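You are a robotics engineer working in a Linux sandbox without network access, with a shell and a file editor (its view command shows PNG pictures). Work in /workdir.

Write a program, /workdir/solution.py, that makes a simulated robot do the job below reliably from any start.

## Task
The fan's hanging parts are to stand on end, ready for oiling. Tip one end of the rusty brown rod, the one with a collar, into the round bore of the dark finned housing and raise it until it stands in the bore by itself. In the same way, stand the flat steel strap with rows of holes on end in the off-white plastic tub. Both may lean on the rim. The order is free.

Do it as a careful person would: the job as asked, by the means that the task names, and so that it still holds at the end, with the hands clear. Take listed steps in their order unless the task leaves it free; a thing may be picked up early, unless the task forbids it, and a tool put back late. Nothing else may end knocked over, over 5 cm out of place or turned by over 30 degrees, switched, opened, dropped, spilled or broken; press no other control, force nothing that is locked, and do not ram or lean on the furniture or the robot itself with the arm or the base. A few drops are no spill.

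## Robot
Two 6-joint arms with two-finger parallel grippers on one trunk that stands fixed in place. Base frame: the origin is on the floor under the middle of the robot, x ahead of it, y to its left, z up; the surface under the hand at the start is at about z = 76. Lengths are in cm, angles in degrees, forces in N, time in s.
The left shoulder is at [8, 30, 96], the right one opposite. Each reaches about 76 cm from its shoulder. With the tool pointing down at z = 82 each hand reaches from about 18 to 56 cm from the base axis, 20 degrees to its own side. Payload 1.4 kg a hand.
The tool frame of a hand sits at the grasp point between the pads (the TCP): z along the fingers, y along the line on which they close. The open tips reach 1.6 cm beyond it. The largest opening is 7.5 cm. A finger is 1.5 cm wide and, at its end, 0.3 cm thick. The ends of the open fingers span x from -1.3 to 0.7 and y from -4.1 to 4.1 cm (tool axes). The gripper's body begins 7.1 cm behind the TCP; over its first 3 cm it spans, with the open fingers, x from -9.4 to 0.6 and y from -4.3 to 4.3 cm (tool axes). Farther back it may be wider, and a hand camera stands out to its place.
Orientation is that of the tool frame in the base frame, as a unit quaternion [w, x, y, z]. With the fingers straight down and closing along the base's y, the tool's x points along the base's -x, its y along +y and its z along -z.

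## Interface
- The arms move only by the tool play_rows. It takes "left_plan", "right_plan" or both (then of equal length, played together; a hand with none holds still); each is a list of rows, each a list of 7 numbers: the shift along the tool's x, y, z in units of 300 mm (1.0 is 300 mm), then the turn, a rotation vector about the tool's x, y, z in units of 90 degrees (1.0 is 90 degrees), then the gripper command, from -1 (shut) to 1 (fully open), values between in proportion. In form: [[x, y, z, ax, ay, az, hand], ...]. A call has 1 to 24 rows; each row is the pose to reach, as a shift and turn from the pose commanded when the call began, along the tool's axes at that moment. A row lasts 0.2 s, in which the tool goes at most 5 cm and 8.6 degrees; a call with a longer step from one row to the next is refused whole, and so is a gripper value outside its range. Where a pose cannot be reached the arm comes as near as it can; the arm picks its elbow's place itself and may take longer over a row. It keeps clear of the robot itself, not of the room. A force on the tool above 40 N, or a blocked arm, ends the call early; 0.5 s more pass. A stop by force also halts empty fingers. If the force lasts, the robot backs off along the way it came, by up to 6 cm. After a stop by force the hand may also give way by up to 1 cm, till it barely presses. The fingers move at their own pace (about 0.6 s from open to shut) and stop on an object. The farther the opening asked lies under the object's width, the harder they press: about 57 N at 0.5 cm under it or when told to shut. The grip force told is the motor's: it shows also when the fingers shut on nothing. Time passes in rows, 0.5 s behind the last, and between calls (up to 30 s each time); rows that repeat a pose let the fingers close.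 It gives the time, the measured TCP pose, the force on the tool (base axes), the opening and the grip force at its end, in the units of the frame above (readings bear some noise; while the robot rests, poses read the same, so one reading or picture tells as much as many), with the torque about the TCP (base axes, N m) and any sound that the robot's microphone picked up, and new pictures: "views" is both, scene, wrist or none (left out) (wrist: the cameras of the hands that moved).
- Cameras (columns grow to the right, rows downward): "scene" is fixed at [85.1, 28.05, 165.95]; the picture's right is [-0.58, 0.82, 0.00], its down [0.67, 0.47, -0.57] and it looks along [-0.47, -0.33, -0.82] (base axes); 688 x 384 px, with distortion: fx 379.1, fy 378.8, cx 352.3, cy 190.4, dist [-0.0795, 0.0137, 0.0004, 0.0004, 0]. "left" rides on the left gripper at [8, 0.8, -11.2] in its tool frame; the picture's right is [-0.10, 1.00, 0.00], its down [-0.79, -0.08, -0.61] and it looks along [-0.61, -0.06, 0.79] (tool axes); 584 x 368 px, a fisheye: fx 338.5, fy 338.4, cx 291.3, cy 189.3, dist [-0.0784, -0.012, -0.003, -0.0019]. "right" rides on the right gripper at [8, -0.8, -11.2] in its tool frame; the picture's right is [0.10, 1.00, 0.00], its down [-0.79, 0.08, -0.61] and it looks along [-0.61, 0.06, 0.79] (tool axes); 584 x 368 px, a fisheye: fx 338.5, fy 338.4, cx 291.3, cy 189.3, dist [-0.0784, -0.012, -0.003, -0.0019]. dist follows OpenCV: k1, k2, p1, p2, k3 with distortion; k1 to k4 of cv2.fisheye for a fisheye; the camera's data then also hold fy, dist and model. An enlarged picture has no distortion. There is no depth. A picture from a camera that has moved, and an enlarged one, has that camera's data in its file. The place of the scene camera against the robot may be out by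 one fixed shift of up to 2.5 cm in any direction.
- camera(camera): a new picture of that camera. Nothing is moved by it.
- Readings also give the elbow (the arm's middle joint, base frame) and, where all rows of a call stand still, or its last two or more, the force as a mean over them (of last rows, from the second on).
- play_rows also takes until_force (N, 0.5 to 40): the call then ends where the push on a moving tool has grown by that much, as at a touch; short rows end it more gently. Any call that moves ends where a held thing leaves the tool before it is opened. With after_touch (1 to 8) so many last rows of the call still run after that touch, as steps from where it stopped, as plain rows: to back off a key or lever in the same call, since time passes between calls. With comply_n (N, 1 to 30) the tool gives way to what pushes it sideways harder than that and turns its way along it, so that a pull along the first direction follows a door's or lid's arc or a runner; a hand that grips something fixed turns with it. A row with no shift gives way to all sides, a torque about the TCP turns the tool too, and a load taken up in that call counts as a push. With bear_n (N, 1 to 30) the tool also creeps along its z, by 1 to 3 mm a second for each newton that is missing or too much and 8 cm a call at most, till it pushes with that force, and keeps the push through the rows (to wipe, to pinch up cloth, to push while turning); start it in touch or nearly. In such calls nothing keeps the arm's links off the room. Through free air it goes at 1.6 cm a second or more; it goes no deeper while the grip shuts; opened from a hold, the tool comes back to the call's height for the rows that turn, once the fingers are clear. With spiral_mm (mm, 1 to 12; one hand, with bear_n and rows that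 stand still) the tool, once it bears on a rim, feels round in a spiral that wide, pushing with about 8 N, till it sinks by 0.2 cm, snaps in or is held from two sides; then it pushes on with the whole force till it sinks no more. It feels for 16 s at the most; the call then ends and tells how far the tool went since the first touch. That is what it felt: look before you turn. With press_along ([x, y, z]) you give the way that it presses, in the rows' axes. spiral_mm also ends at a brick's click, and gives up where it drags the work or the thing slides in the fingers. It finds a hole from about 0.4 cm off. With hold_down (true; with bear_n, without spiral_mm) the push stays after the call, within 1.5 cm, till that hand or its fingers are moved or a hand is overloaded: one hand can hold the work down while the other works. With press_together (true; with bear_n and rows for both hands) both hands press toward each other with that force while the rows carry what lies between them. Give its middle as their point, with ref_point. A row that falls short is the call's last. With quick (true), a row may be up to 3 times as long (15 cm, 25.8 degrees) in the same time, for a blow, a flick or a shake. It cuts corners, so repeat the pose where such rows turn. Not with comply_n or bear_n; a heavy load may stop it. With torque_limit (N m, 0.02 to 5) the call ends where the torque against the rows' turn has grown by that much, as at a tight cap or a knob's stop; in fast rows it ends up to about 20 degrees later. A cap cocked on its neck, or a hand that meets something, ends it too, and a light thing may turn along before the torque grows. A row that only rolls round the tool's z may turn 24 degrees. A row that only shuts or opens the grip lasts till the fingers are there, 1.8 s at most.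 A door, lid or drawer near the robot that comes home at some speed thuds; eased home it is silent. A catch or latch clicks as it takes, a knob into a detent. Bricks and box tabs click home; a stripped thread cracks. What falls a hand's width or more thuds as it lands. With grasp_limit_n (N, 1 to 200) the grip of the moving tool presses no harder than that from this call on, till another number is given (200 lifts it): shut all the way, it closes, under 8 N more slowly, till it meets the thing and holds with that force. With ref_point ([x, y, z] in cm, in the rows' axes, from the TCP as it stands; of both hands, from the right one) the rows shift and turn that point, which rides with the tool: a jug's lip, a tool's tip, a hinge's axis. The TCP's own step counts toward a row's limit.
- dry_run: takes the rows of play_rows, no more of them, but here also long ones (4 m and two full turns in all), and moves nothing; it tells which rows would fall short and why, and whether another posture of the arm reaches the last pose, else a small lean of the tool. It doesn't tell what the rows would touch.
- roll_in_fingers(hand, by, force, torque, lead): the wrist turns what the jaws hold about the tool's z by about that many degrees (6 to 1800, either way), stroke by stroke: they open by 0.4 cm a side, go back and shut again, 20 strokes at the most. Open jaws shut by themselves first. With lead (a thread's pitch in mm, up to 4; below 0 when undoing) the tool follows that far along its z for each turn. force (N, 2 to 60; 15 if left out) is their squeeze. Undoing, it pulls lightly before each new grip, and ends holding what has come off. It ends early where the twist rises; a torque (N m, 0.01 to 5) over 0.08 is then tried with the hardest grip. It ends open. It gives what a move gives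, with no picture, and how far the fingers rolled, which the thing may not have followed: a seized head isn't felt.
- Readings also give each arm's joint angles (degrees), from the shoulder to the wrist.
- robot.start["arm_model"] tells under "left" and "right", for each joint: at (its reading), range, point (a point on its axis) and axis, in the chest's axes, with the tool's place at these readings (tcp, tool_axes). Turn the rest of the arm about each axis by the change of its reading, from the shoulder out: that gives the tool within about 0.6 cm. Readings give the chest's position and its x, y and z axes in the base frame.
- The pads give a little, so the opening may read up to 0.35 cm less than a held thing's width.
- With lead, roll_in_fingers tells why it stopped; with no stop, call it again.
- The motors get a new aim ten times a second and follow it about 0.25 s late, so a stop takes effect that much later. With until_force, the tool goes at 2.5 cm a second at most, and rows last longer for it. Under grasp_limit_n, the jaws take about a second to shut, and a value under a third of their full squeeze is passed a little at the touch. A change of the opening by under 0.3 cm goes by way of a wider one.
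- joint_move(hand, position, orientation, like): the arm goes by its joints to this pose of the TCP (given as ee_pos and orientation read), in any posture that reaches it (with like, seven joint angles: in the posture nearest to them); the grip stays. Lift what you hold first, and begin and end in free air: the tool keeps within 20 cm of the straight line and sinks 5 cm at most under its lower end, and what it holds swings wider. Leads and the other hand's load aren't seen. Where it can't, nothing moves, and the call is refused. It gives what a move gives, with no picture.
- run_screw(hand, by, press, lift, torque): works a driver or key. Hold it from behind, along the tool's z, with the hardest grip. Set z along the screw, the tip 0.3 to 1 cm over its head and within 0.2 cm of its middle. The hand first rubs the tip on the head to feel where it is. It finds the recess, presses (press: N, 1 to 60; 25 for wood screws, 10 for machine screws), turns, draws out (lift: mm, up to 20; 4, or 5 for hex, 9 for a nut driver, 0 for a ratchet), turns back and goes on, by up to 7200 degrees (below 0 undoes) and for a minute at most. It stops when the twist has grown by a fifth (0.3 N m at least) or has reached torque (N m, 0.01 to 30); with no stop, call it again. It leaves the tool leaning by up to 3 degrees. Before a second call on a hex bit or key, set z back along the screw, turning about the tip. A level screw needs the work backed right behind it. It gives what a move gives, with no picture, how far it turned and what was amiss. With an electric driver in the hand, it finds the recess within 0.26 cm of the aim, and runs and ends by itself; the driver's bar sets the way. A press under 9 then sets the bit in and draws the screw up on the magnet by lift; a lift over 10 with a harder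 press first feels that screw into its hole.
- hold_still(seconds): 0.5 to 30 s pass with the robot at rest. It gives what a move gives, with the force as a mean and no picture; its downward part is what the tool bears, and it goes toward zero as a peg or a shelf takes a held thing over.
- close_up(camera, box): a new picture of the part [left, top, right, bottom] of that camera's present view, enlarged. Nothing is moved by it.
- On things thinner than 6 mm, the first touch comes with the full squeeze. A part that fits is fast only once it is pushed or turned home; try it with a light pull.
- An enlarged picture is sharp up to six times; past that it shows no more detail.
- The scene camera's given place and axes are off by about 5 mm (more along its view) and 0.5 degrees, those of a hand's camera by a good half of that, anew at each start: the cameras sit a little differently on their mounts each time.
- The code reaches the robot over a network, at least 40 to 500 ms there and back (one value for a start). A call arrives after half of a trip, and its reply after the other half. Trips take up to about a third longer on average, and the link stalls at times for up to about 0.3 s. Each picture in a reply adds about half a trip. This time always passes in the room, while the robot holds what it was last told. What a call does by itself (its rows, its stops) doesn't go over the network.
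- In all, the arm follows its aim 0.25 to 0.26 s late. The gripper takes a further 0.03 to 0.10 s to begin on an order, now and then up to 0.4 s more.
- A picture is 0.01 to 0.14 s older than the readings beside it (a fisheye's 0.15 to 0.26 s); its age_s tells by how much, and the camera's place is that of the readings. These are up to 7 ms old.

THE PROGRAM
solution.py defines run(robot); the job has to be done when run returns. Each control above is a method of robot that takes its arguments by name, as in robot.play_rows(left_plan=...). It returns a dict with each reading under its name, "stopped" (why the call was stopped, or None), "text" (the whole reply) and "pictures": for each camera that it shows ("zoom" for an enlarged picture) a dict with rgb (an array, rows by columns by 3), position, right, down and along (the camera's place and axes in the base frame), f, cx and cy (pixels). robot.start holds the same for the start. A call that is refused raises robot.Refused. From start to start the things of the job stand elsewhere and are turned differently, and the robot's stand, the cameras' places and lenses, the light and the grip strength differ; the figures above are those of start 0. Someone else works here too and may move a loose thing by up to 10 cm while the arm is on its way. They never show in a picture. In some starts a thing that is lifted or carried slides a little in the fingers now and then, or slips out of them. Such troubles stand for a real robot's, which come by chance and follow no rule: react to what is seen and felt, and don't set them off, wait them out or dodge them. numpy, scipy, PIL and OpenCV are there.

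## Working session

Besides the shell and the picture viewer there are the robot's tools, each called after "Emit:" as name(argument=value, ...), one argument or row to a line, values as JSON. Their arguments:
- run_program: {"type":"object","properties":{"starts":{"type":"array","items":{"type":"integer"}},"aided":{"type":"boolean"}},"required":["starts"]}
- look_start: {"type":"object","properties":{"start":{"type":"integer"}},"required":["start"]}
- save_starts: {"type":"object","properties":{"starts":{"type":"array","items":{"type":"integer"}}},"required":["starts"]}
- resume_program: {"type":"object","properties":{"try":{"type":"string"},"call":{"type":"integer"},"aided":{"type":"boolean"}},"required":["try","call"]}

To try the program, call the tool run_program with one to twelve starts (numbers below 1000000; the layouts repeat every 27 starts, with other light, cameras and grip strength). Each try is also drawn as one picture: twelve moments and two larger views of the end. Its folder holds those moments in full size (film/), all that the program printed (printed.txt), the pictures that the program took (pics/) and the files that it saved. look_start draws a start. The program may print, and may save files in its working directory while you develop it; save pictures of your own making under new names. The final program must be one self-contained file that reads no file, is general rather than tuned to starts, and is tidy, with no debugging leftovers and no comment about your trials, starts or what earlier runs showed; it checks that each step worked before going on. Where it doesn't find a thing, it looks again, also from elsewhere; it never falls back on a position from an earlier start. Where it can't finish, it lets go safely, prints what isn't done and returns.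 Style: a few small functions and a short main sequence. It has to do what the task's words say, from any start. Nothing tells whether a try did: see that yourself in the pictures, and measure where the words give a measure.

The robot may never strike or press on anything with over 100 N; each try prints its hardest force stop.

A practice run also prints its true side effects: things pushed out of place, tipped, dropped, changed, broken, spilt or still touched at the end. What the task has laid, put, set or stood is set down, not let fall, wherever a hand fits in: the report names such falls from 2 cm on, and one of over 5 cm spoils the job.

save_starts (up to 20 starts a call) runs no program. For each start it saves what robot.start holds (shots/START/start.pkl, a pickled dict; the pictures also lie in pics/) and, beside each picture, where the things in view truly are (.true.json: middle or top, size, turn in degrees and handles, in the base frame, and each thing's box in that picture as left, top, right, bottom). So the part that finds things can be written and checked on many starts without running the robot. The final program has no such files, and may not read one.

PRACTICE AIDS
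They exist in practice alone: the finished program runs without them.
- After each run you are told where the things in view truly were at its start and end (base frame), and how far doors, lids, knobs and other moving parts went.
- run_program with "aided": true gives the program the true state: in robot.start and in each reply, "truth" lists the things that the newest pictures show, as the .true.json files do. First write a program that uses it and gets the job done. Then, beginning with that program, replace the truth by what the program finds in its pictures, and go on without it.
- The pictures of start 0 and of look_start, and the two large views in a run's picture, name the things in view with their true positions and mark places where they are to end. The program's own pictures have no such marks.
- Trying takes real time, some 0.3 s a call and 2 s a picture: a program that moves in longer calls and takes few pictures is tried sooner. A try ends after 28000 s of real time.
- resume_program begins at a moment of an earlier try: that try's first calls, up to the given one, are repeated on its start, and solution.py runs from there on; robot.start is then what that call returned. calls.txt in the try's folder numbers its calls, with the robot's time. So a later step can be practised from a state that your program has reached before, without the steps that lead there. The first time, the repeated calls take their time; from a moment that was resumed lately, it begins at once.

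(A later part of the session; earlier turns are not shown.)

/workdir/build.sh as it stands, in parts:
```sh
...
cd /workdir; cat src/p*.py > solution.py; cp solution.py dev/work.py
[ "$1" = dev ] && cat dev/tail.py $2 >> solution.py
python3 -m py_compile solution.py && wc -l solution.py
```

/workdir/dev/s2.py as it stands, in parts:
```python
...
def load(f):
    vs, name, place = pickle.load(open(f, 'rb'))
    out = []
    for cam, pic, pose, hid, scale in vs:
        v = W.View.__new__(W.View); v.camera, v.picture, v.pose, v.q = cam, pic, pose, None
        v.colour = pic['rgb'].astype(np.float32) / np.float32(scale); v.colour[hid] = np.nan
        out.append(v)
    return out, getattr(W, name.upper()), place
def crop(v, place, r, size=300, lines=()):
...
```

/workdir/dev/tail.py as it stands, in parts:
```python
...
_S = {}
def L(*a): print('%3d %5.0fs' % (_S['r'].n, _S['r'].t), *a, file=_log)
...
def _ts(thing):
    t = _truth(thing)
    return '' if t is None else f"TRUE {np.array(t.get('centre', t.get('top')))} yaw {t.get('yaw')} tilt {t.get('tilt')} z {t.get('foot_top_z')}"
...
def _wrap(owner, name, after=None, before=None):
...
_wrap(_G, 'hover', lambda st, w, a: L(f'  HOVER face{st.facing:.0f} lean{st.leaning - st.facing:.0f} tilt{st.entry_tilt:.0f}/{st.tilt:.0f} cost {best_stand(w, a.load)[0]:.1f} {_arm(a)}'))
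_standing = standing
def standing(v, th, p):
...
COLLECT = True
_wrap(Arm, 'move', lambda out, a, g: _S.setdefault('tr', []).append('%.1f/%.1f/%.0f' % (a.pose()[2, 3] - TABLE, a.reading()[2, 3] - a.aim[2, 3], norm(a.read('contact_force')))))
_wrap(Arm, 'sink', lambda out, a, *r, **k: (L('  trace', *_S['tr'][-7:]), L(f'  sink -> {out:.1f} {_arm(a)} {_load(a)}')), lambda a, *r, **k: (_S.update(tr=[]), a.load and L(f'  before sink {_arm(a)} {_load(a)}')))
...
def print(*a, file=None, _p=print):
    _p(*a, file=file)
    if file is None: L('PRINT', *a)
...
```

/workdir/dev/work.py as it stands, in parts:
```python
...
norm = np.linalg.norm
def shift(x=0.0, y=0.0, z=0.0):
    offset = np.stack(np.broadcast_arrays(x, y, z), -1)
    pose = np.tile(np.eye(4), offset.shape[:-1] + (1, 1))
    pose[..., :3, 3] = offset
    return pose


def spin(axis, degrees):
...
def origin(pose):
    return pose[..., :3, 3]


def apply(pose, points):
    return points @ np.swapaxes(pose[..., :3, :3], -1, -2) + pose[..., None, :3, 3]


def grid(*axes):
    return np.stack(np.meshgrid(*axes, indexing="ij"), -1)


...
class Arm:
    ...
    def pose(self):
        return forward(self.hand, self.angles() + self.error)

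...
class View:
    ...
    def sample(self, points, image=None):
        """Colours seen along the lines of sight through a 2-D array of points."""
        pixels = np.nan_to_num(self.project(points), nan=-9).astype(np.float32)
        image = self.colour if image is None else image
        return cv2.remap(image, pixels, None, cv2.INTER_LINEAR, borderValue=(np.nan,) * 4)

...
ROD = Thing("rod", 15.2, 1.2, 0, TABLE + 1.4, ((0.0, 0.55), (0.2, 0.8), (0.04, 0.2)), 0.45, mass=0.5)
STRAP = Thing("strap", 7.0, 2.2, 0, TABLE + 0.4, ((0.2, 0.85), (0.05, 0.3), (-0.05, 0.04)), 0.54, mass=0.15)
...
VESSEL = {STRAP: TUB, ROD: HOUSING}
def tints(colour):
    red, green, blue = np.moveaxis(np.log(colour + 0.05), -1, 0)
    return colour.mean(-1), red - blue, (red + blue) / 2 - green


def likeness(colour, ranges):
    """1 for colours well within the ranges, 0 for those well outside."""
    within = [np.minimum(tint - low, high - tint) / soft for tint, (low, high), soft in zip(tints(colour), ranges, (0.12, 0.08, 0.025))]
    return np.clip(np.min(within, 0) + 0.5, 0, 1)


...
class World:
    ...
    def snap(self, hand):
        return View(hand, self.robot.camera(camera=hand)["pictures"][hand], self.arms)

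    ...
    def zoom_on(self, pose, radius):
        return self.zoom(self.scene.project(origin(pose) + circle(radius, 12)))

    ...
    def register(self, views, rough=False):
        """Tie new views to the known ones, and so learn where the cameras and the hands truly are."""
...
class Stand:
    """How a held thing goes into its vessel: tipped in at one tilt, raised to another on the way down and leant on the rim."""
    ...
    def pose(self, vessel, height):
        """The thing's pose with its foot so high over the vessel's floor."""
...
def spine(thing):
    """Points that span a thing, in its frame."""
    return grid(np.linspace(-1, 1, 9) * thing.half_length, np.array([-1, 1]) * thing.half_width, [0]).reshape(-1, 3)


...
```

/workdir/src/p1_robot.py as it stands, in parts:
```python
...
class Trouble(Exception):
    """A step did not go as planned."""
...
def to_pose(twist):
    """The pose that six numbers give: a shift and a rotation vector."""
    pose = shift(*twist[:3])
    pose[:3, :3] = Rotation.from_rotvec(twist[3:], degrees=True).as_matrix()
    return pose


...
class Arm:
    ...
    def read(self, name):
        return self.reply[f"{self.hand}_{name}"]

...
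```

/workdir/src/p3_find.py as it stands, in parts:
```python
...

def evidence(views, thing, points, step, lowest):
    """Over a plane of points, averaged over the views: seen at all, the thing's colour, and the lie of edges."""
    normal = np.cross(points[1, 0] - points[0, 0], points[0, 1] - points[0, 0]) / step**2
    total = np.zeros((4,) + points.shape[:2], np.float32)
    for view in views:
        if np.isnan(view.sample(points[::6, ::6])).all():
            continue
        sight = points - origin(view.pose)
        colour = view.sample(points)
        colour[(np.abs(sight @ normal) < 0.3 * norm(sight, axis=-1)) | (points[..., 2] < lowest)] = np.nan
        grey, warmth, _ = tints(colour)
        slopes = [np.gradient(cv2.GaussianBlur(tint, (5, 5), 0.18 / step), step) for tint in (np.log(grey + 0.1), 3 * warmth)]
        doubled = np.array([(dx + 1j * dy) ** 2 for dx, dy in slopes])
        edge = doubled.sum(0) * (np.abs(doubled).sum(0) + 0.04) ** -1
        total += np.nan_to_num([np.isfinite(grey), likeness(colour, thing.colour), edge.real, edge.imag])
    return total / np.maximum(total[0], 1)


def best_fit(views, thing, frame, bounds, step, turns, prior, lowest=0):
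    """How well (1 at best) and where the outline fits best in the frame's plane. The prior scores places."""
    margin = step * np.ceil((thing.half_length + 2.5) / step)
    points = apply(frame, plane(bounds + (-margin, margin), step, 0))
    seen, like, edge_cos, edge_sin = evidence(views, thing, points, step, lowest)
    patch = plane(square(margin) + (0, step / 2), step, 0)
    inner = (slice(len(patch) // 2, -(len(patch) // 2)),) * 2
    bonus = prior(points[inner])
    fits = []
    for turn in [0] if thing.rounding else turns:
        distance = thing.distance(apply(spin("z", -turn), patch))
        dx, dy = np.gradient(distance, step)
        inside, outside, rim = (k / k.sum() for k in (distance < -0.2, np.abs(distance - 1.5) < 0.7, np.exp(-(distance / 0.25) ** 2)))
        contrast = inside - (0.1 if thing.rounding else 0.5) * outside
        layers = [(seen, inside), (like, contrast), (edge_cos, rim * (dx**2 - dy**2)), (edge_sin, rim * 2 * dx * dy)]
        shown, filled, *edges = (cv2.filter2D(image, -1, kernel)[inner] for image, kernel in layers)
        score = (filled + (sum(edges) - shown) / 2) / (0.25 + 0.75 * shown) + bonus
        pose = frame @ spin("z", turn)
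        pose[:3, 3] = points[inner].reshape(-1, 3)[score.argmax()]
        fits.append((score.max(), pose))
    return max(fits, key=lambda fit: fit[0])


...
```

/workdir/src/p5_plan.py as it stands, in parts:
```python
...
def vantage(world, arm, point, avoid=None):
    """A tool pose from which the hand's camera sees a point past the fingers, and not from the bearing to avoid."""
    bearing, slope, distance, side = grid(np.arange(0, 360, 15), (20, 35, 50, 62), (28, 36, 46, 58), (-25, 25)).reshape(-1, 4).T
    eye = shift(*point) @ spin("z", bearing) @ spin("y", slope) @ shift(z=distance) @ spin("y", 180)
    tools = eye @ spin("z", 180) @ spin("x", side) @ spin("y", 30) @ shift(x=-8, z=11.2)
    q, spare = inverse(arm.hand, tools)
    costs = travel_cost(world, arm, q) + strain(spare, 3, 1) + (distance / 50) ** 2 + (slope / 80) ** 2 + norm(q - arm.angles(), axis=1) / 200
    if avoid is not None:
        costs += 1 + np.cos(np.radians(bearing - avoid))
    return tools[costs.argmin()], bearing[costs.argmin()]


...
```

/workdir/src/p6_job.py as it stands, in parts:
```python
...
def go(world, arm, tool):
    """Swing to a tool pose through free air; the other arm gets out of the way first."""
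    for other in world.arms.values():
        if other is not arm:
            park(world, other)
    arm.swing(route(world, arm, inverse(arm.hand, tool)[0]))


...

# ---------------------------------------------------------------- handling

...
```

View /workdir/pics/s2.png

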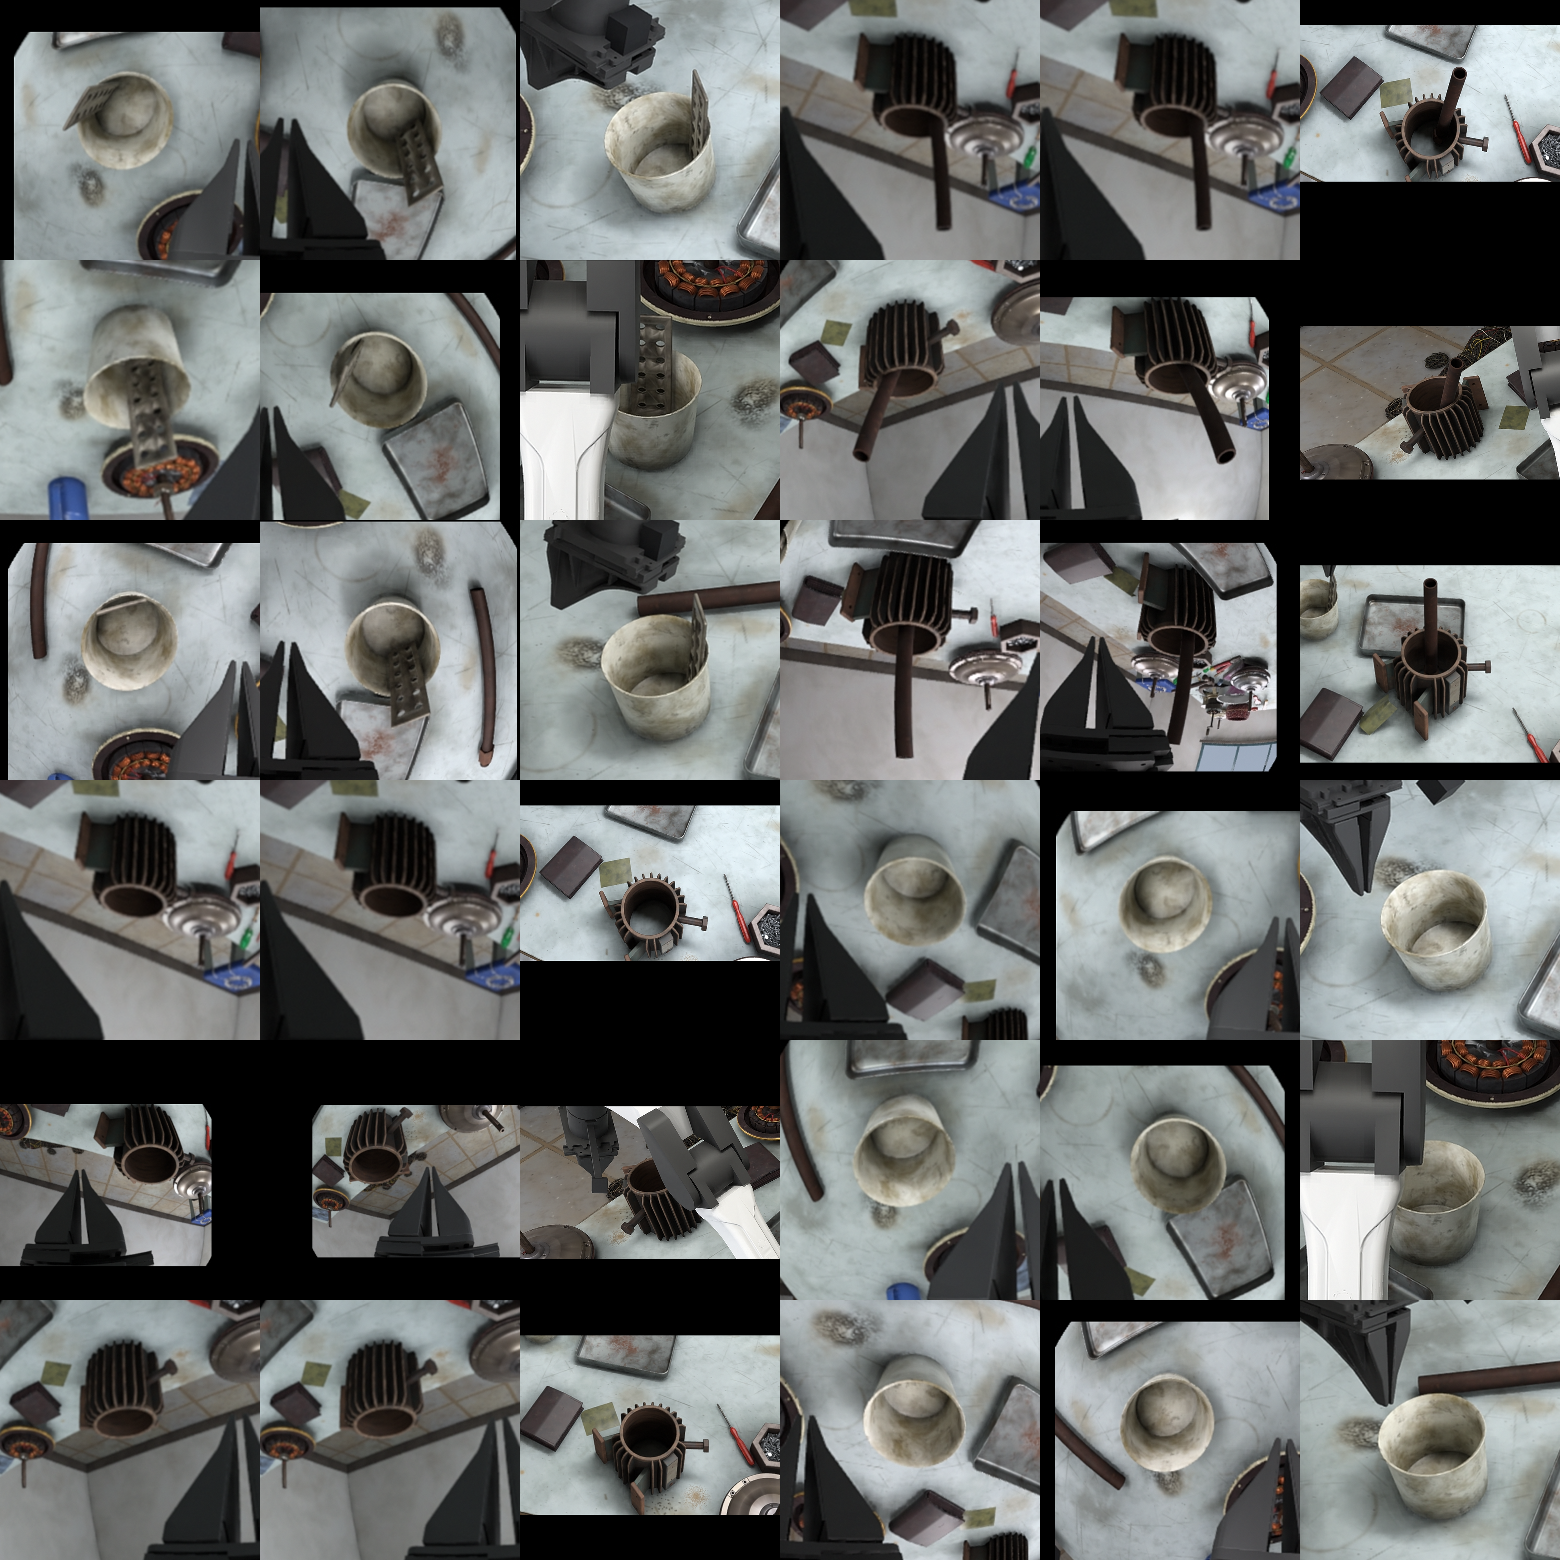

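```bash
cd /workdir/dev && cat > s3.py <<'EOF'
from s2 import *
from work import *
import time
def standing(views, thing, place, show=None):
    vessel = VESSEL[thing]
    steepest = np.degrees(np.arctan2(2 * vessel.play, vessel.depth))
    leaning, tilt, x, y = grid(range(0, 360, 10), np.linspace(0, steepest, 12), *[np.linspace(-2, 2, 7)] * 2).reshape(-1, 4).T
    poses = shift(x, y) @ Stand(thing, leaning, leaning, tilt, tilt).pose(place, 0)
    lengths = np.linspace(-1, 1 - (vessel.depth - 1) / thing.half_length, 10) * thing.half_length
    middle = apply(poses, origin(shift(lengths)))
    scores = []
    for view in views:
        across = np.cross(poses[:, :3, 0], middle[:, 0] - origin(view.pose))
        across /= norm(across, axis=1, keepdims=True)
        half = thing.half_width * np.abs((across * poses[:, :3, 1]).sum(1)) + 0.1 if thing is STRAP else np.full(len(poses), thing.half_width)
        colour = np.array([[view.sample(middle + (side * (half + out)[:, None] * across)[:, None]) for out in (-0.4, 0.4)] for side in (1, -1)])
        grey, warmth, _ = tints(colour)
        tint = np.stack([np.log(grey + 0.1), 2 * warmth], -1)
        step = norm(tint[:, 1] - tint[:, 0], axis=-1)
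        rough = norm(np.gradient(tint[:, 0], axis=2), axis=-1)
        edge = np.nan_to_num((step**2 - rough**2) / (step**2 + rough**2 + 0.04))
        like = np.nan_to_num(likeness(colour[:, 0], thing.colour))
        scores.append((edge.mean(2).min(0) * like.mean((0, 2))) * np.minimum(half, 1))
    scores = np.array(scores)
    return scores, poses
if __name__ == '__main__':
  for kind in ('stand', 'neg'):
    for f in sorted(glob.glob(f'../runs/*/{kind}*.pkl')):
        vs, th, place = load(f); t = time.time()
        s, poses = standing(vs, th, place)
        b = s.mean(0).argmax()
        print(f[8:], th.name, [v.camera[0] for v in vs], 'each', s.max(1).round(2), 'joint', s[:, b].round(2), '%.2f' % s[:, b].mean(), 'tilt %.0f' % np.degrees(np.arccos(-poses[b, 2, 0])), '%.1fs' % (time.time() - t))
EOF
python3 s3.py
```

```text
022_start0/stand102.pkl strap ['r', 'r', 's'] each [0.73 0.81 0.85] joint [0.17 0.43 0.6 ] 0.40 tilt 47 1.0s
022_start1/stand151.pkl strap ['r', 'r', 's'] each [0.79 0.56 0.71] joint [0.55 0.35 0.12] 0.34 tilt 47 0.9s
022_start4/stand143.pkl strap ['r', 'r', 's'] each [0.81 0.72 0.85] joint [0.42 0.43 0.3 ] 0.38 tilt 47 0.9s
022_start5/stand95.pkl strap ['l', 'l', 's'] each [0.65 0.49 0.69] joint [0.65 0.41 0.19] 0.42 tilt 47 0.8s
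023_start0/stand104.pkl strap ['l', 'l', 's'] each [0.46 0.49 0.68] joint [0.41 0.49 0.23] 0.38 tilt 47 0.8s
023_start0/stand222.pkl rod ['l', 'l', 's'] each [0.62 0.58 0.92] joint [0.62 0.58 0.58] 0.60 tilt 29 0.8s
023_start5/stand283.pkl rod ['l', 'l', 's'] each [0.73 0.71 0.95] joint [0.35 0.39 0.73] 0.49 tilt 27 0.8s
023_start5/stand98.pkl strap ['l', 'l', 's'] each [0.57 0.57 0.82] joint [0.36 0.35 0.31] 0.34 tilt 43 0.9s
027_start2/stand112.pkl strap ['r', 'r', 's'] each [0.89 0.77 0.85] joint [0.8  0.2  0.31] 0.44 tilt 4 0.9s
027_start2/stand221.pkl rod ['r', 'r', 's'] each [0.59 0.54 0.89] joint [0.36 0.35 0.88] 0.53 tilt 11 0.9s
027_start3/stand1342.pkl strap ['l', 'l', 's'] each [0.72 0.82 0.45] joint [-0.02  0.76  0.22] 0.32 tilt 0 0.9s
027_start3/stand1435.pkl rod ['l', 'l', 's'] each [0.61 0.32 0.46] joint [0.47 0.22 0.31] 0.33 tilt 29 1.0s
027_start4/stand114.pkl strap ['r', 'r', 's'] each [0.82 0.75 0.81] joint [0.19 0.61 0.41] 0.40 tilt 13 1.0s
027_start4/stand289.pkl rod ['r', 'r', 's'] each [0.86 0.86 0.81] joint [0.47 0.46 0.78] 0.57 tilt 0 0.9s
027_start2/neg119.pkl rod ['r', 'r', 's'] each [0.02 0.02 0.3 ] joint [-0.02 -0.02  0.3 ] 0.09 tilt 0 1.0s
027_start2/neg46.pkl strap ['r', 'r', 's'] each [0.53 0.72 0.66] joint [-0.04  0.72  0.18] 0.29 tilt 13 1.0s
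027_start3/neg1349.pkl rod ['l', 'l', 's'] each [0.05 0.08 0.02] joint [-0.    0.06  0.  ] 0.02 tilt 29 1.0s
027_start3/neg47.pkl strap ['l', 'l', 's'] each [0.78 0.82 0.37] joint [-0.    0.82 -0.  ] 0.27 tilt 4 0.8s
027_start4/neg124.pkl rod ['l', 'l', 's'] each [0.   0.   0.29] joint [-0.02 -0.01  0.29] 0.09 tilt 24 0.9s
027_start4/neg48.pkl strap ['r', 'r', 's'] each [0.65 0.73 0.77] joint [0.01 0.17 0.59] 0.26 tilt 43 0.8s
```

```bash
cd /workdir/dev && cat > s3.py <<'EOF'
from s2 import *
from work import *
import time
def standing(views, thing, place, show=None):
    vessel = VESSEL[thing]
    steepest = np.degrees(np.arctan2(2 * vessel.play, vessel.depth))
    leaning, tilt, x, y = grid(range(0, 360, 10), np.linspace(0, steepest, 12), *[np.linspace(-2, 2, 7)] * 2).reshape(-1, 4).T
    poses = shift(x, y) @ Stand(thing, leaning, leaning, tilt, tilt).pose(place, 0)
    middle = apply(poses, origin(shift(np.linspace(0.3 - thing.half_length, thing.half_length - vessel.depth, 12))))
    scores = []
    for view in views:
        across = np.cross(poses[:, :3, 0], middle[:, 0] - origin(view.pose))
        sine = norm(across, axis=1) / norm(middle[:, 0] - origin(view.pose), axis=1)
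        across /= norm(across, axis=1, keepdims=True)
        half = thing.half_width * np.abs((across * poses[:, :3, 1]).sum(1)) + 0.1 if thing is STRAP else np.full(len(poses), thing.half_width)
        colour = np.array([[view.sample(middle + (side * (half + out)[:, None] * across)[:, None]) for out in (-0.35, 0.35)] for side in (1, -1)])
        grey = np.log(colour.mean(-1) + 0.1)
        step = np.nan_to_num(np.tanh((grey[:, 1] - grey[:, 0]) / 0.3))
        like = np.nan_to_num(likeness(colour[:, 0], thing.colour))
        scores.append((step * like).mean(2).min(0) * np.minimum(half, 1) * np.minimum(2 * sine, 1))
    scores = np.array(scores)
    return scores, poses
if __name__ == '__main__':
  rows = []
  for kind in ('stand', 'neg'):
    for f in sorted(glob.glob(f'../runs/*/{kind}*.pkl')):
        vs, th, place = load(f); t = time.time()
        s, poses = standing(vs, th, place)
        b = s.mean(0).argmax()
        print(f[8:], th.name, [v.camera[0] for v in vs], 'each', s.max(1).round(2), 'joint', s[:, b].round(2), '%.2f' % s[:, b].mean(), 'tilt %.0f' % np.degrees(np.arccos(-poses[b, 2, 0])), '%.1fs' % (time.time() - t))
        if th is STRAP:
            rows.append(np.hstack([crop(v, place, 10, 200, [apply(poses[s[i].argmax()], spine(th))]) for i, v in enumerate(vs)]))
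  if len(rows) % 2: rows.append(0 * rows[0])
  cv2.imwrite('/workdir/pics/s2.png', np.vstack([np.hstack(rows[i:i + 2]) for i in range(0, len(rows), 2)])[..., ::-1])
EOF
python3 s3.py
```

```text
022_start0/stand102.pkl strap ['r', 'r', 's'] each [0.69 0.64 0.67] joint [0.33 0.51 0.5 ] 0.44 tilt 47 0.9s
022_start1/stand151.pkl strap ['r', 'r', 's'] each [0.55 0.69 0.41] joint [0.39 0.4  0.16] 0.31 tilt 4 0.8s
022_start4/stand143.pkl strap ['r', 'r', 's'] each [0.71 0.68 0.49] joint [0.61 0.46 0.  ] 0.36 tilt 39 0.8s
022_start5/stand95.pkl strap ['l', 'l', 's'] each [0.51 0.58 0.49] joint [0.41 0.23 0.04] 0.23 tilt 47 0.8s
023_start0/stand104.pkl strap ['l', 'l', 's'] each [0.54 0.53 0.55] joint [0.54 0.53 0.48] 0.52 tilt 43 0.8s
023_start0/stand222.pkl rod ['l', 'l', 's'] each [0.52 0.59 0.7 ] joint [0.36 0.37 0.43] 0.38 tilt 27 0.8s
023_start5/stand283.pkl rod ['l', 'l', 's'] each [0.57 0.6  0.74] joint [0.3  0.27 0.69] 0.42 tilt 21 0.7s
023_start5/stand98.pkl strap ['l', 'l', 's'] each [0.55 0.71 0.43] joint [0.32 0.46 0.06] 0.28 tilt 47 0.8s
027_start2/stand112.pkl strap ['r', 'r', 's'] each [0.54 0.67 0.56] joint [0.37 0.55 0.49] 0.47 tilt 17 0.6s
027_start2/stand221.pkl rod ['r', 'r', 's'] each [0.61 0.73 0.75] joint [0.61 0.73 0.  ] 0.45 tilt 24 0.7s
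027_start3/stand1342.pkl strap ['l', 'l', 's'] each [0.69 0.4  0.41] joint [0.69 0.04 0.  ] 0.24 tilt 13 0.7s
027_start3/stand1435.pkl rod ['l', 'l', 's'] each [0.58 0.35 0.37] joint [0.58 0.   0.15] 0.24 tilt 21 0.8s
027_start4/stand114.pkl strap ['r', 'r', 's'] each [0.5  0.68 0.58] joint [0.15 0.5  0.27] 0.31 tilt 4 0.7s
027_start4/stand289.pkl rod ['r', 'r', 's'] each [0.92 0.9  0.77] joint [0.56 0.49 0.5 ] 0.52 tilt 0 0.7s
027_start2/neg119.pkl rod ['r', 'r', 's'] each [0.17 0.15 0.19] joint [0.12 0.11 0.08] 0.10 tilt 27 0.7s
027_start2/neg46.pkl strap ['r', 'r', 's'] each [0.45 0.47 0.46] joint [0.45 0.23 0.08] 0.25 tilt 0 0.7s
027_start3/neg1349.pkl rod ['l', 'l', 's'] each [0.17 0.17 0.06] joint [0.15 0.14 0.  ] 0.10 tilt 29 0.7s
027_start3/neg47.pkl strap ['l', 'l', 's'] each [0.47 0.3  0.21] joint [0.38 0.1  0.  ] 0.16 tilt 39 0.7s
027_start4/neg124.pkl rod ['l', 'l', 's'] each [0.14 0.14 0.16] joint [0.13 0.1  0.09] 0.10 tilt 29 0.8s
027_start4/neg48.pkl strap ['r', 'r', 's'] each [0.4  0.46 0.41] joint [0.06 0.46 0.05] 0.19 tilt 0 0.7s
```

View /workdir/pics/s2.png

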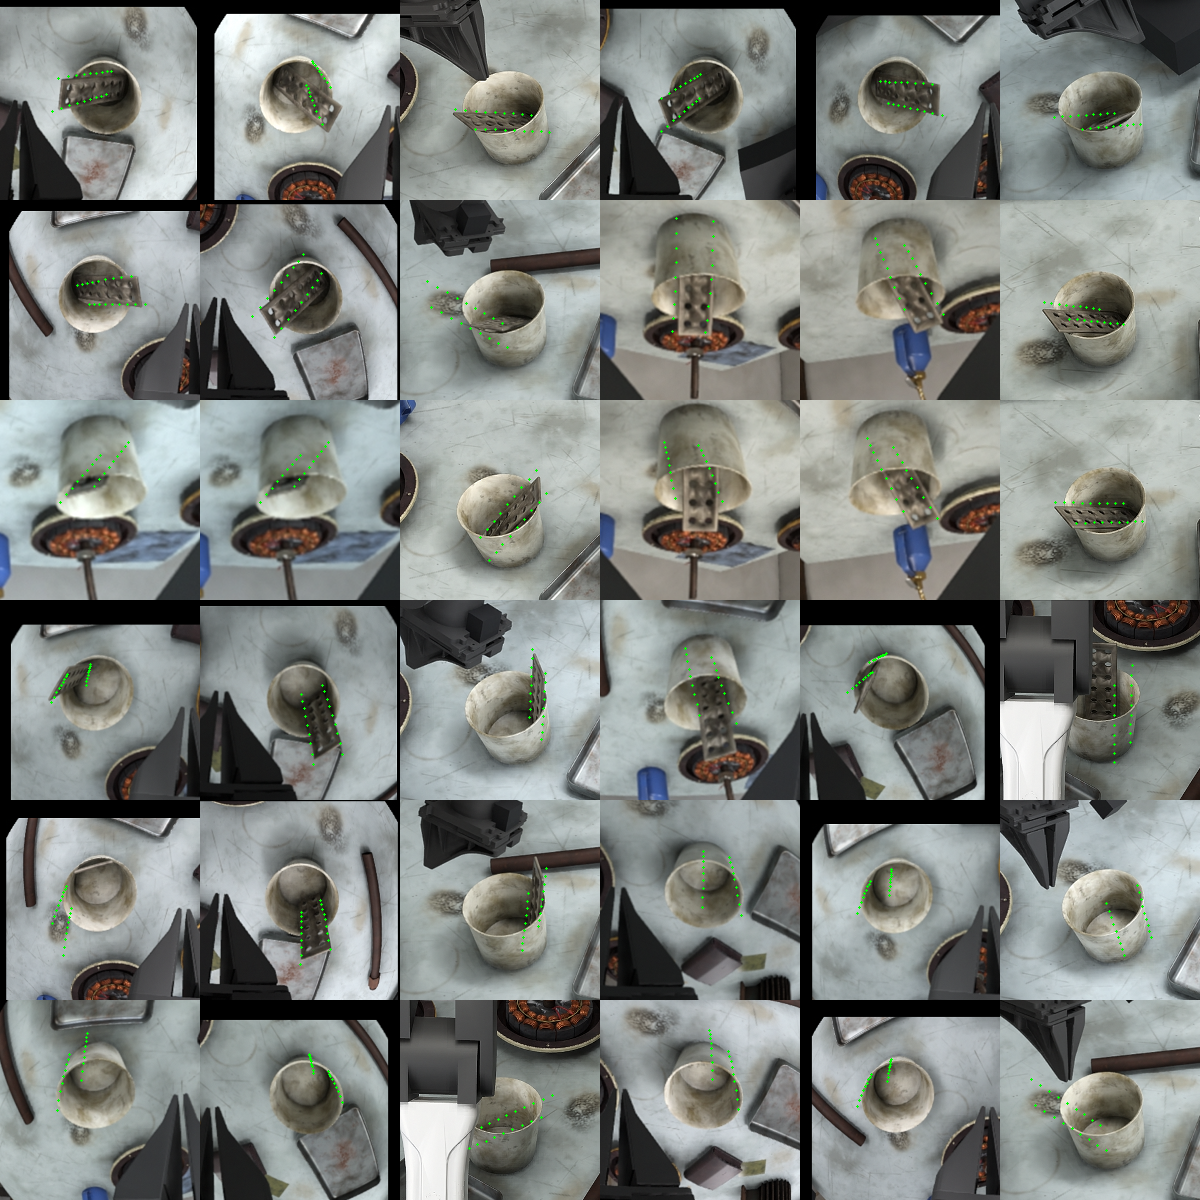

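```bash
cd /workdir/dev && cat > s3.py <<'EOF'
from s2 import *
from work import *
import time
def shown(view, thing, poses):
    along = np.linspace(0.3 - thing.half_length, thing.half_length - VESSEL[thing].depth + 1, 14)
    middle = apply(poses, origin(shift(along)))
    sight = middle[:, 0] - origin(view.pose)
    across = np.cross(poses[:, :3, 0], sight / norm(sight, axis=1, keepdims=True))
    sine = norm(across, axis=1, keepdims=True)
    across = across / sine if thing is ROD else poses[:, :3, 1]
    width = norm(np.cross(across, sight), axis=1, keepdims=True) / norm(sight, axis=1, keepdims=True)
    lines = np.array([thing.half_width + 0.35, thing.half_width - 0.3, 1.0])
    colour = np.array([[view.sample(middle + side * line * across[:, None]) for side in (1, -1)] for line in lines])
    outside, inside, holes = np.log(colour.mean(-1) + 0.1)
    like = likeness(colour[1], thing.colour)
    edge = np.nan_to_num(like * np.tanh(np.abs(outside - inside) / 0.2)).mean(2).min(0)
    rough = np.nan_to_num(np.tanh((np.diff(holes, 2) / 0.2) ** 2)).mean(2).min(0)
    plain = np.nan_to_num(np.tanh((np.diff(inside, 2) / 0.2) ** 2)).mean((0, 2))
    return edge * (rough - plain if thing is STRAP else 1 - plain) * np.minimum(2 * sine * width, 1)[:, 0], edge, rough, plain
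def standing(view, thing, place):
    vessel, chance = VESSEL[thing], np.random.default_rng(0)
    steepest = np.degrees(np.arctan2(2 * vessel.play, vessel.depth))
    leaning, tilt = grid(range(0, 360, 10), np.linspace(0, steepest, 12)).reshape(-1, 2).T
    poses = Stand(thing, leaning, leaning, tilt, tilt).pose(place, 0)
    for size in (1, 0.4, 0.2):
        poses = np.resize(poses, (8000, 4, 4))
        x, y, z, a, b, c = chance.normal(0, size, (6, len(poses)))
        poses = poses @ shift(0.3 * x, y, z) @ spin('x', 8 * a) @ spin('y', 2 * b) @ spin('z', 3 * c)
        scores, *rest = shown(view, thing, poses)
        best = np.argsort(-scores)[:100]
        poses = poses[best]
    return scores.max(), poses[0], [r[best[0]] for r in rest]
if __name__ == '__main__':
  rows = []
  for kind in ('stand', 'neg'):
    for f in sorted(glob.glob(f'../runs/*/{kind}*.pkl')):
        vs, th, place = load(f); t = time.time()
        r = [standing(v, th, place) for v in vs]
        print(f[8:], th.name, 'each', np.round([x[0] for x in r], 2), *[np.round(x[2], 2) for x in r], '%.1fs' % (time.time() - t))
        if th is STRAP:
            rows.append(np.hstack([crop(v, place, 10, 200, [apply(r[i][1], spine(th))]) for i, v in enumerate(vs)]))
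  if len(rows) % 2: rows.append(0 * rows[0])
  cv2.imwrite('/workdir/pics/s2.png', np.vstack([np.hstack(rows[i:i + 2]) for i in range(0, len(rows), 2)])[..., ::-1])
EOF
python3 s3.py
```

```text
022_start0/stand102.pkl strap each [0.64 0.51 0.64] [0.84 0.83 0.08] [0.67 0.86 0.09] [0.89 0.86 0.14] 1.4s
022_start1/stand151.pkl strap each [0.6  0.49 0.16] [0.86 0.92 0.22] [0.68 0.85 0.13] [0.3  0.65 0.12] 1.4s
022_start4/stand143.pkl strap each [0.57 0.71 0.15] [0.7  0.98 0.17] [0.87 0.96 0.14] [0.54 0.73 0.39] 1.5s
022_start5/stand95.pkl strap each [0.66 0.43 0.6 ] [0.83 0.87 0.08] [0.7  0.79 0.19] [0.81 0.89 0.15] 1.4s
023_start0/stand104.pkl strap each [0.13 0.17 0.52] [0.49 0.53 0.26] [0.54 0.57 0.26] [0.79 0.8  0.13] 1.3s
023_start0/stand222.pkl rod each [0.74 0.74 0.88] [0.84 0.13 0.11] [0.8  0.17 0.07] [0.94 0.07 0.06] 1.4s
023_start5/stand283.pkl rod each [0.76 0.75 0.83] [0.93 0.17 0.19] [0.93 0.25 0.19] [0.95 0.27 0.12] 1.4s
023_start5/stand98.pkl strap each [0.57 0.45 0.63] [0.74 0.85 0.09] [0.64 0.85 0.15] [0.83 0.89 0.14] 1.5s
027_start2/stand112.pkl strap each [0.48 0.58 0.48] [0.77 0.84 0.04] [0.86 0.84 0.17] [0.74 0.74 0.09] 1.6s
027_start2/stand221.pkl rod each [0.56 0.52 0.9 ] [0.76 0.59 0.26] [0.67 0.28 0.23] [0.98 0.2  0.08] 1.4s
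027_start3/stand1342.pkl strap each [0.6  0.26 0.16] [0.79 0.84 0.09] [0.61 0.67 0.25] [0.35 0.64 0.19] 1.6s
027_start3/stand1435.pkl rod each [0.71 0.35 0.67] [0.86 0.15 0.17] [0.46 0.19 0.23] [0.85 0.22 0.2 ] 1.6s
027_start4/stand114.pkl strap each [0.13 0.63 0.24] [0.56 0.48 0.25] [0.73 0.91 0.05] [0.68 0.65 0.3 ] 1.4s
027_start4/stand289.pkl rod each [0.92 0.93 0.87] [0.95 0.03 0.04] [0.97 0.07 0.05] [0.93 0.14 0.06] 1.4s
027_start2/neg119.pkl rod each [0.15 0.16 0.15] [0.34 0.59 0.57] [0.38 0.58 0.58] [0.37 0.54 0.4 ] 1.4s
027_start2/neg46.pkl strap each [0.1  0.08 0.16] [0.51 0.29 0.09] [0.27 0.47 0.17] [0.51 0.54 0.2 ] 1.5s
027_start3/neg1349.pkl rod each [0.14 0.21 0.1 ] [0.24 0.2  0.4 ] [0.3  0.42 0.3 ] [0.1  0.   0.01] 1.5s
027_start3/neg47.pkl strap each [0.11 0.12 0.08] [0.35 0.46 0.14] [0.27 0.6  0.17] [0.22 0.6  0.18] 1.6s
027_start4/neg124.pkl rod each [0.11 0.11 0.17] [0.21 0.44 0.48] [0.23 0.47 0.51] [0.26 0.43 0.34] 1.5s
027_start4/neg48.pkl strap each [0.11 0.11 0.17] [0.45 0.35 0.1 ] [0.34 0.56 0.24] [0.53 0.43 0.04] 1.5s
```

```bash
cd /workdir && python3 - <<'EOF'
import re
p='src/p3_find.py'; s=open(p).read()
s=s.replace("def evidence(views, thing, points, step, lowest):","def evidence(views, thing, points, step):")
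s=s.replace("    normal = np.cross(points[1, 0] - points[0, 0], points[0, 1] - points[0, 0]) / step**2\n","")
s=s.replace("colour[(np.abs(sight @ normal) < 0.3 * norm(sight, axis=-1)) | (points[..., 2] < lowest)] = np.nan","colour[-sight[..., 2] < 0.3 * norm(sight, axis=-1)] = np.nan")
s=s.replace("turns, prior, lowest=0):","turns, prior):").replace("evidence(views, thing, points, step, lowest)","evidence(views, thing, points, step)")
s+='''

def sticks_out(view, thing, poses):
    """For poses of a standing thing, how well (1 at best) the view shows its upper part: clean sides, and the strap's holes."""
    middle = apply(poses, origin(shift(np.linspace(0.3, 2 * thing.half_length - VESSEL[thing].depth + 1, 14) - thing.half_length)))
    sight = middle[:, 0] - origin(view.pose)
    across = np.cross(poses[:, :3, 0], sight / norm(sight, axis=1, keepdims=True))
    broadside = norm(across, axis=1)
    across = across / broadside[:, None] if thing is ROD else poses[:, :3, 1]
    lines = (thing.half_width + 0.35, thing.half_width - 0.3, 1.0)
    colour = np.array([[view.sample(middle + side * line * across[:, None]) for side in (1, -1)] for line in lines])
    grey = np.log(colour.mean(-1) + 0.1)
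    sides = np.nan_to_num(likeness(colour[1], thing.colour) * np.tanh(np.abs(grey[0] - grey[1]) / 0.2)).mean(2).min(0)
    _, margins, holes = np.nan_to_num(np.tanh((np.diff(grey, 2) / 0.2) ** 2)).mean(3)
    return sides * ((1 if thing is ROD else holes.min(0)) - margins.mean(0)) * np.minimum(2 * broadside, 1)
'''
open(p,'w').write(s)
p='src/p6_job.py'; s=open(p).read()
a=s.index("def standing(views"); b=s.index("# ---------------------------------------------------------------- handling")
s=s[:a]+'''def standing(view, thing, place):
    """How well the view shows the thing on end in its vessel, whichever way it leans."""
    vessel, chance = VESSEL[thing], np.random.default_rng(0)
    leaning, tilt = grid(range(0, 360, 10), np.linspace(0, np.degrees(np.arctan2(2 * vessel.play, vessel.depth)), 12)).reshape(-1, 2).T
    poses = Stand(thing, leaning, leaning, tilt, tilt).pose(place, 0)
    for spread in (1, 0.4, 0.2):
        poses = np.resize(poses, (8000, 4, 4)) @ to_pose(chance.normal(0, spread, (8000, 6)) * (0.3, 1, 1, 8, 2, 3))
        scores = sticks_out(view, thing, poses)
        poses = poses[np.argsort(-scores)[:100]]
    return scores.max()


def check_standing(world, thing):
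    """See that the thing stands in its vessel; where the scene camera leaves doubt, a hand's looks from up to three sides."""
    place, bearings, views = world.places[VESSEL[thing]], [], []
    arm = world.arms["left" if place[1, 3] > 0 else "right"]
    world.stood.discard(thing)
    while not any(standing(view, thing, place) > 0.35 for view in views + world.zoom_on(place, 22)):
        if len(bearings) == 3:
            raise Trouble(f"the {thing.name} is not seen standing in the {VESSEL[thing].name}")
        views = [glance(world, arm, place, bearings)]
    world.stood.add(thing)


'''+s[b:]
open(p,'w').write(s)
EOF
grep -n "vantage" src/*.py
```

```text
src/p5_plan.py:107:def vantage(world, arm, point, avoid=None):
src/p6_job.py:181:            go(world, arm, vantage(world, arm, origin(world.places[vessel]))[0])
```

```bash
cd /workdir && python3 - <<'EOF'
def sub(p,a,b):
    s=open(p).read(); assert a in s,(p,a); open(p,'w').write(s.replace(a,b))
sub('src/p1_robot.py','''    pose = shift(*twist[:3])
    pose[:3, :3] = Rotation.from_rotvec(twist[3:], degrees=True).as_matrix()
''','''    pose = shift(*twist.T[:3])
    pose[..., :3, :3] = Rotation.from_rotvec(twist[..., 3:], degrees=True).as_matrix()
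''')
sub('src/p5_plan.py','''def vantage(world, arm, point, avoid=None):
    """A tool pose from which the hand's camera sees a point past the fingers, and not from the bearing to avoid."""''','''def vantage(world, arm, point, avoid=()):
    """A tool pose from which the hand's camera sees a point past the fingers, and its bearing, if possible none of those to avoid."""''')
sub('src/p5_plan.py','''    if avoid is not None:
        costs += 1 + np.cos(np.radians(bearing - avoid))
''','''    for used in avoid:
        costs += 3 * np.cos(np.radians(bearing - used) / 2) ** 8
''')
sub('src/p6_job.py','''        views = [glance(world, arm, place, bearings)]
''','''        tool, bearing = vantage(world, arm, origin(place), bearings)
        bearings.append(bearing)
        arm.opening = 0.4
        go(world, arm, tool)
        views = [world.snap(arm.hand)]
        world.register(views)
''')
s=open('dev/tail.py').read()
a=s.index("_standing = standing"); b=s.index("_wrap(Arm, 'move'")
s=s[:a]+'''def _after_standing(score, x, th, p):
    L(f'  STANDING {th.name} {x.camera} {score:.2f}', _ts(th))
    if score < 0.45:
        with _wa.catch_warnings():
            _wa.simplefilter('ignore')
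            _pk.dump(([(x.camera, x.picture, x.pose, np.isnan(x.colour[..., 0]), np.nanmedian(x.picture['rgb'] / x.colour, (0, 1)))], th.name, p), open(f"stand{_S['r'].n}.pkl", 'wb'))
_wrap(_G, 'standing', _after_standing)
'''+s[b:]
open('dev/tail.py','w').write(s)
EOF
./build.sh dev; cd dev; python3 - <<'EOF'
from s2 import *
for kind in ('stand', 'neg'):
    for f in sorted(glob.glob(f'../runs/*/{kind}*.pkl')):
        vs, th, place = load(f)
        print(f[8:], th.name, np.round([W.standing(v, th, place) for v in vs],2))
EOF
```

```text
1307 solution.py
022_start0/stand102.pkl strap [0.67 0.51 0.64]
022_start1/stand151.pkl strap [0.6  0.5  0.16]
022_start4/stand143.pkl strap [0.57 0.71 0.25]
022_start5/stand95.pkl strap [0.64 0.43 0.59]
023_start0/stand104.pkl strap [0.14 0.17 0.54]
023_start0/stand222.pkl rod [0.73 0.69 0.88]
023_start5/stand283.pkl rod [0.76 0.7  0.88]
023_start5/stand98.pkl strap [0.58 0.48 0.63]
027_start2/stand112.pkl strap [0.56 0.55 0.59]
027_start2/stand221.pkl rod [0.63 0.54 0.85]
027_start3/stand1342.pkl strap [0.57 0.29 0.12]
027_start3/stand1435.pkl rod [0.67 0.44 0.65]
027_start4/stand114.pkl strap [0.12 0.64 0.4 ]
027_start4/stand289.pkl rod [0.91 0.93 0.86]
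027_start2/neg119.pkl rod [0.13 0.14 0.18]
027_start2/neg46.pkl strap [0.12 0.08 0.18]
027_start3/neg1349.pkl rod [0.15 0.18 0.1 ]
027_start3/neg47.pkl strap [0.12 0.12 0.07]
027_start4/neg124.pkl rod [0.12 0.11 0.18]
027_start4/neg48.pkl strap [0.14 0.1  0.18]
```

Emit:
run_program(
  starts=[3,4,6],
  aided=true,
)

```text
start 3: the program ran to its end; ended at 834 s after 346 calls; force stops 0; side effects: none; picture: runs/032_start3/film.png
truly, at the start (base frame, cm): short rusty down-rod middle [35.2, 11.1, 77.5], turned -36.0 degrees; bore of the finned housing top [49.9, 59.0, 75.9], turned 135.0 degrees; slotted strap middle [15.1, 49.1, 76.2], turned 117.0 degrees; plastic tub middle [51.6, 18.1, 80.3], turned -134.0 degrees; parts tray middle [38.9, 31.8, 77.2], turned 135.0 degrees; slot insulating paper middle [53.9, 45.1, 76.0]; leather wallet middle [63.0, 40.0, 77.4], turned 121.0 degrees; finned motor housing middle [51.4, 60.6, 82.7], turned 135.0 degrees; thin screwdriver middle [31.5, 63.4, 76.6], turned -98.0 degrees; oil can middle [77.5, -13.1, 85.3], turned 155.0 degrees; burnt fan stator middle [79.9, 34.6, 83.7], turned 155.0 degrees; burnt fan bottom cover middle [79.9, 34.6, 77.8], turned 155.0 degrees; hexagonal pot middle [26.7, 71.3, 78.0], turned 141.0 degrees
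truly, at the end (base frame, cm): short rusty down-rod middle [48.5, 0.1, 91.2], turned 142.0 degrees; slotted strap middle [57.1, 17.2, 83.4], turned 78.0 degrees; plastic tub middle [53.0, 18.0, 80.3], turned -135.0 degrees; grey fan top cover middle [2.5, 69.3, 83.3], turned 175.0 degrees; grey fan stator middle [2.5, 69.3, 85.3], turned 175.0 degrees; grey fan bottom cover middle [2.5, 69.3, 79.4], turned 175.0 degrees; combination pliers middle [13.2, 71.7, 76.7], turned -99.0 degrees; combination pliers handle middle [15.0, 72.6, 76.7], turned to 0.0 degrees (shut 0.0, open 32.0); notebook middle [2.2, 74.2, 76.8], turned 95.0 degrees; hexagonal pot middle [26.7, 71.3, 78.0], turned 141.0 degrees; short screwdriver middle [19.3, 76.1, 77.0], turned -83.0 degrees; thin screwdriver middle [31.5, 63.4, 76.6], turned -98.0 degrees; pin punch middle [11.3, 82.0, 76.4], turned -92.0 degrees; steel scale pan middle [-2.5, 88.8, 81.6], turned 135.0 degrees
truly, parts that move: combination pliers handle turns from 0 (shut) to 32 (open) degrees: 0 at the start, 0 to 0 on the way, 0 at the end
stopped in row 13 (left hand): the held thing left the tool; the commanded pose is now the measured one
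the rod is not seen standing in the housing
the rod is not seen standing in the housing
the rod is not seen standing in the housing
the rod is not seen standing in the housing
Done: the strap in the tub.
NOT done: the rod in the housing.

start 4: the program ran to its end; ended at 783 s after 321 calls; force stops 0; side effects: none; picture: runs/032_start4/film.png
truly, at the start (base frame, cm): short rusty down-rod middle [32.8, -25.1, 77.5], turned -69.0 degrees; slotted strap middle [51.4, 21.4, 76.2], turned -178.0 degrees; plastic tub middle [49.8, -32.2, 80.3], turned -65.0 degrees; grey fan top cover middle [50.8, 42.2, 83.3], turned 130.0 degrees; grey fan stator middle [50.8, 42.2, 85.3], turned 130.0 degrees; grey fan bottom cover middle [50.8, 42.2, 79.4], turned 130.0 degrees; notebook middle [54.0, 45.9, 76.8], turned 50.0 degrees; combination pliers middle [60.1, 36.4, 76.7], turned -144.0 degrees; parts tray middle [50.0, -10.0, 77.2], turned 90.0 degrees; combination pliers handle middle [62.0, 35.7, 76.7], turned to 0.0 degrees (shut 0.0, open 32.0); hexagonal pot middle [69.3, 26.5, 78.0], turned 96.0 degrees; short screwdriver middle [67.4, 35.2, 77.0], turned -128.0 degrees; pin punch middle [66.0, 45.0, 76.4], turned -137.0 degrees; rewound fan stator middle [60.0, -55.0, 83.7], turned 160.0 degrees; thin screwdriver middle [67.1, 17.6, 76.6], turned -143.0 degrees; rewound fan bottom cover middle [60.0, -55.0, 77.8], turned 160.0 degrees
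truly, at the end (base frame, cm): short rusty down-rod middle [73.7, -1.0, 91.2], turned -143.0 degrees; bore of the finned housing top [77.0, 1.5, 75.9], turned 90.0 degrees; slotted strap middle [54.4, -32.1, 83.3], turned 89.0 degrees; plastic tub middle [50.4, -32.1, 80.3], turned -66.0 degrees; oil can middle [45.5, -69.0, 85.3], turned 110.0 degrees
truly, parts that move: combination pliers handle turns from 0 (shut) to 32 (open) degrees: 0 at the start, 0 to 0 on the way, 0 at the end; tare key slides from 0 (shut) to 2 (open) mm: -0 at the start, -0 to -0 on the way, -0 at the end
stopped in row 9 (left hand): the held thing left the tool; the commanded pose is now the measured one
stopped in row 6 (right hand): the held thing left the tool; the commanded pose is now the measured one
Done: the strap in the tub.
Done: the rod in the housing.

start 6: the program ran to its end; ended at 275 s after 152 calls; force stops 0; side effects: none; picture: runs/032_start6/film.png
truly, at the start (base frame, cm): short rusty down-rod middle [28.8, 35.7, 77.5], turned 104.0 degrees; slotted strap middle [40.8, 21.6, 76.2], turned 166.0 degrees; plastic tub middle [44.0, -23.8, 80.3], turned -9.0 degrees; grey fan top cover middle [50.8, 52.2, 83.3], turned 130.0 degrees; grey fan stator middle [50.8, 52.2, 85.3], turned 130.0 degrees; grey fan bottom cover middle [50.8, 52.2, 79.4], turned 130.0 degrees; rewound fan stator middle [60.0, -45.0, 83.7], turned 160.0 degrees; rewound fan bottom cover middle [60.0, -45.0, 77.8], turned 160.0 degrees; oil can middle [45.5, -59.0, 85.3], turned 110.0 degrees; combination pliers handle middle [62.0, 45.7, 76.7], turned to 0.0 degrees (shut 0.0, open 32.0); combination pliers middle [60.1, 46.4, 76.7], turned -144.0 degrees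; notebook middle [54.0, 55.9, 76.8], turned 50.0 degrees; thin screwdriver middle [67.1, 27.6, 76.6], turned -143.0 degrees; hexagonal pot middle [69.3, 36.5, 78.0], turned 96.0 degrees; parts tray middle [50.0, 0.0, 77.2], turned 90.0 degrees; short screwdriver middle [67.4, 45.2, 77.0], turned -128.0 degrees
truly, at the end (base frame, cm): short rusty down-rod middle [75.0, 15.2, 91.1], turned 138.0 degrees; slotted strap middle [46.7, -27.3, 83.3], turned 36.0 degrees; plastic tub middle [44.3, -24.1, 80.3], turned -10.0 degrees; oil can middle [45.5, -59.0, 85.3], turned 110.0 degrees
truly, parts that move: combination pliers handle turns from 0 (shut) to 32 (open) degrees: 0 at the start, 0 to 0 on the way, 0 at the end; tare key slides from 0 (shut) to 2 (open) mm: -0 at the start, -0 to -0 on the way, -0 at the end
Done: the strap in the tub.
Done: the rod in the housing.
```

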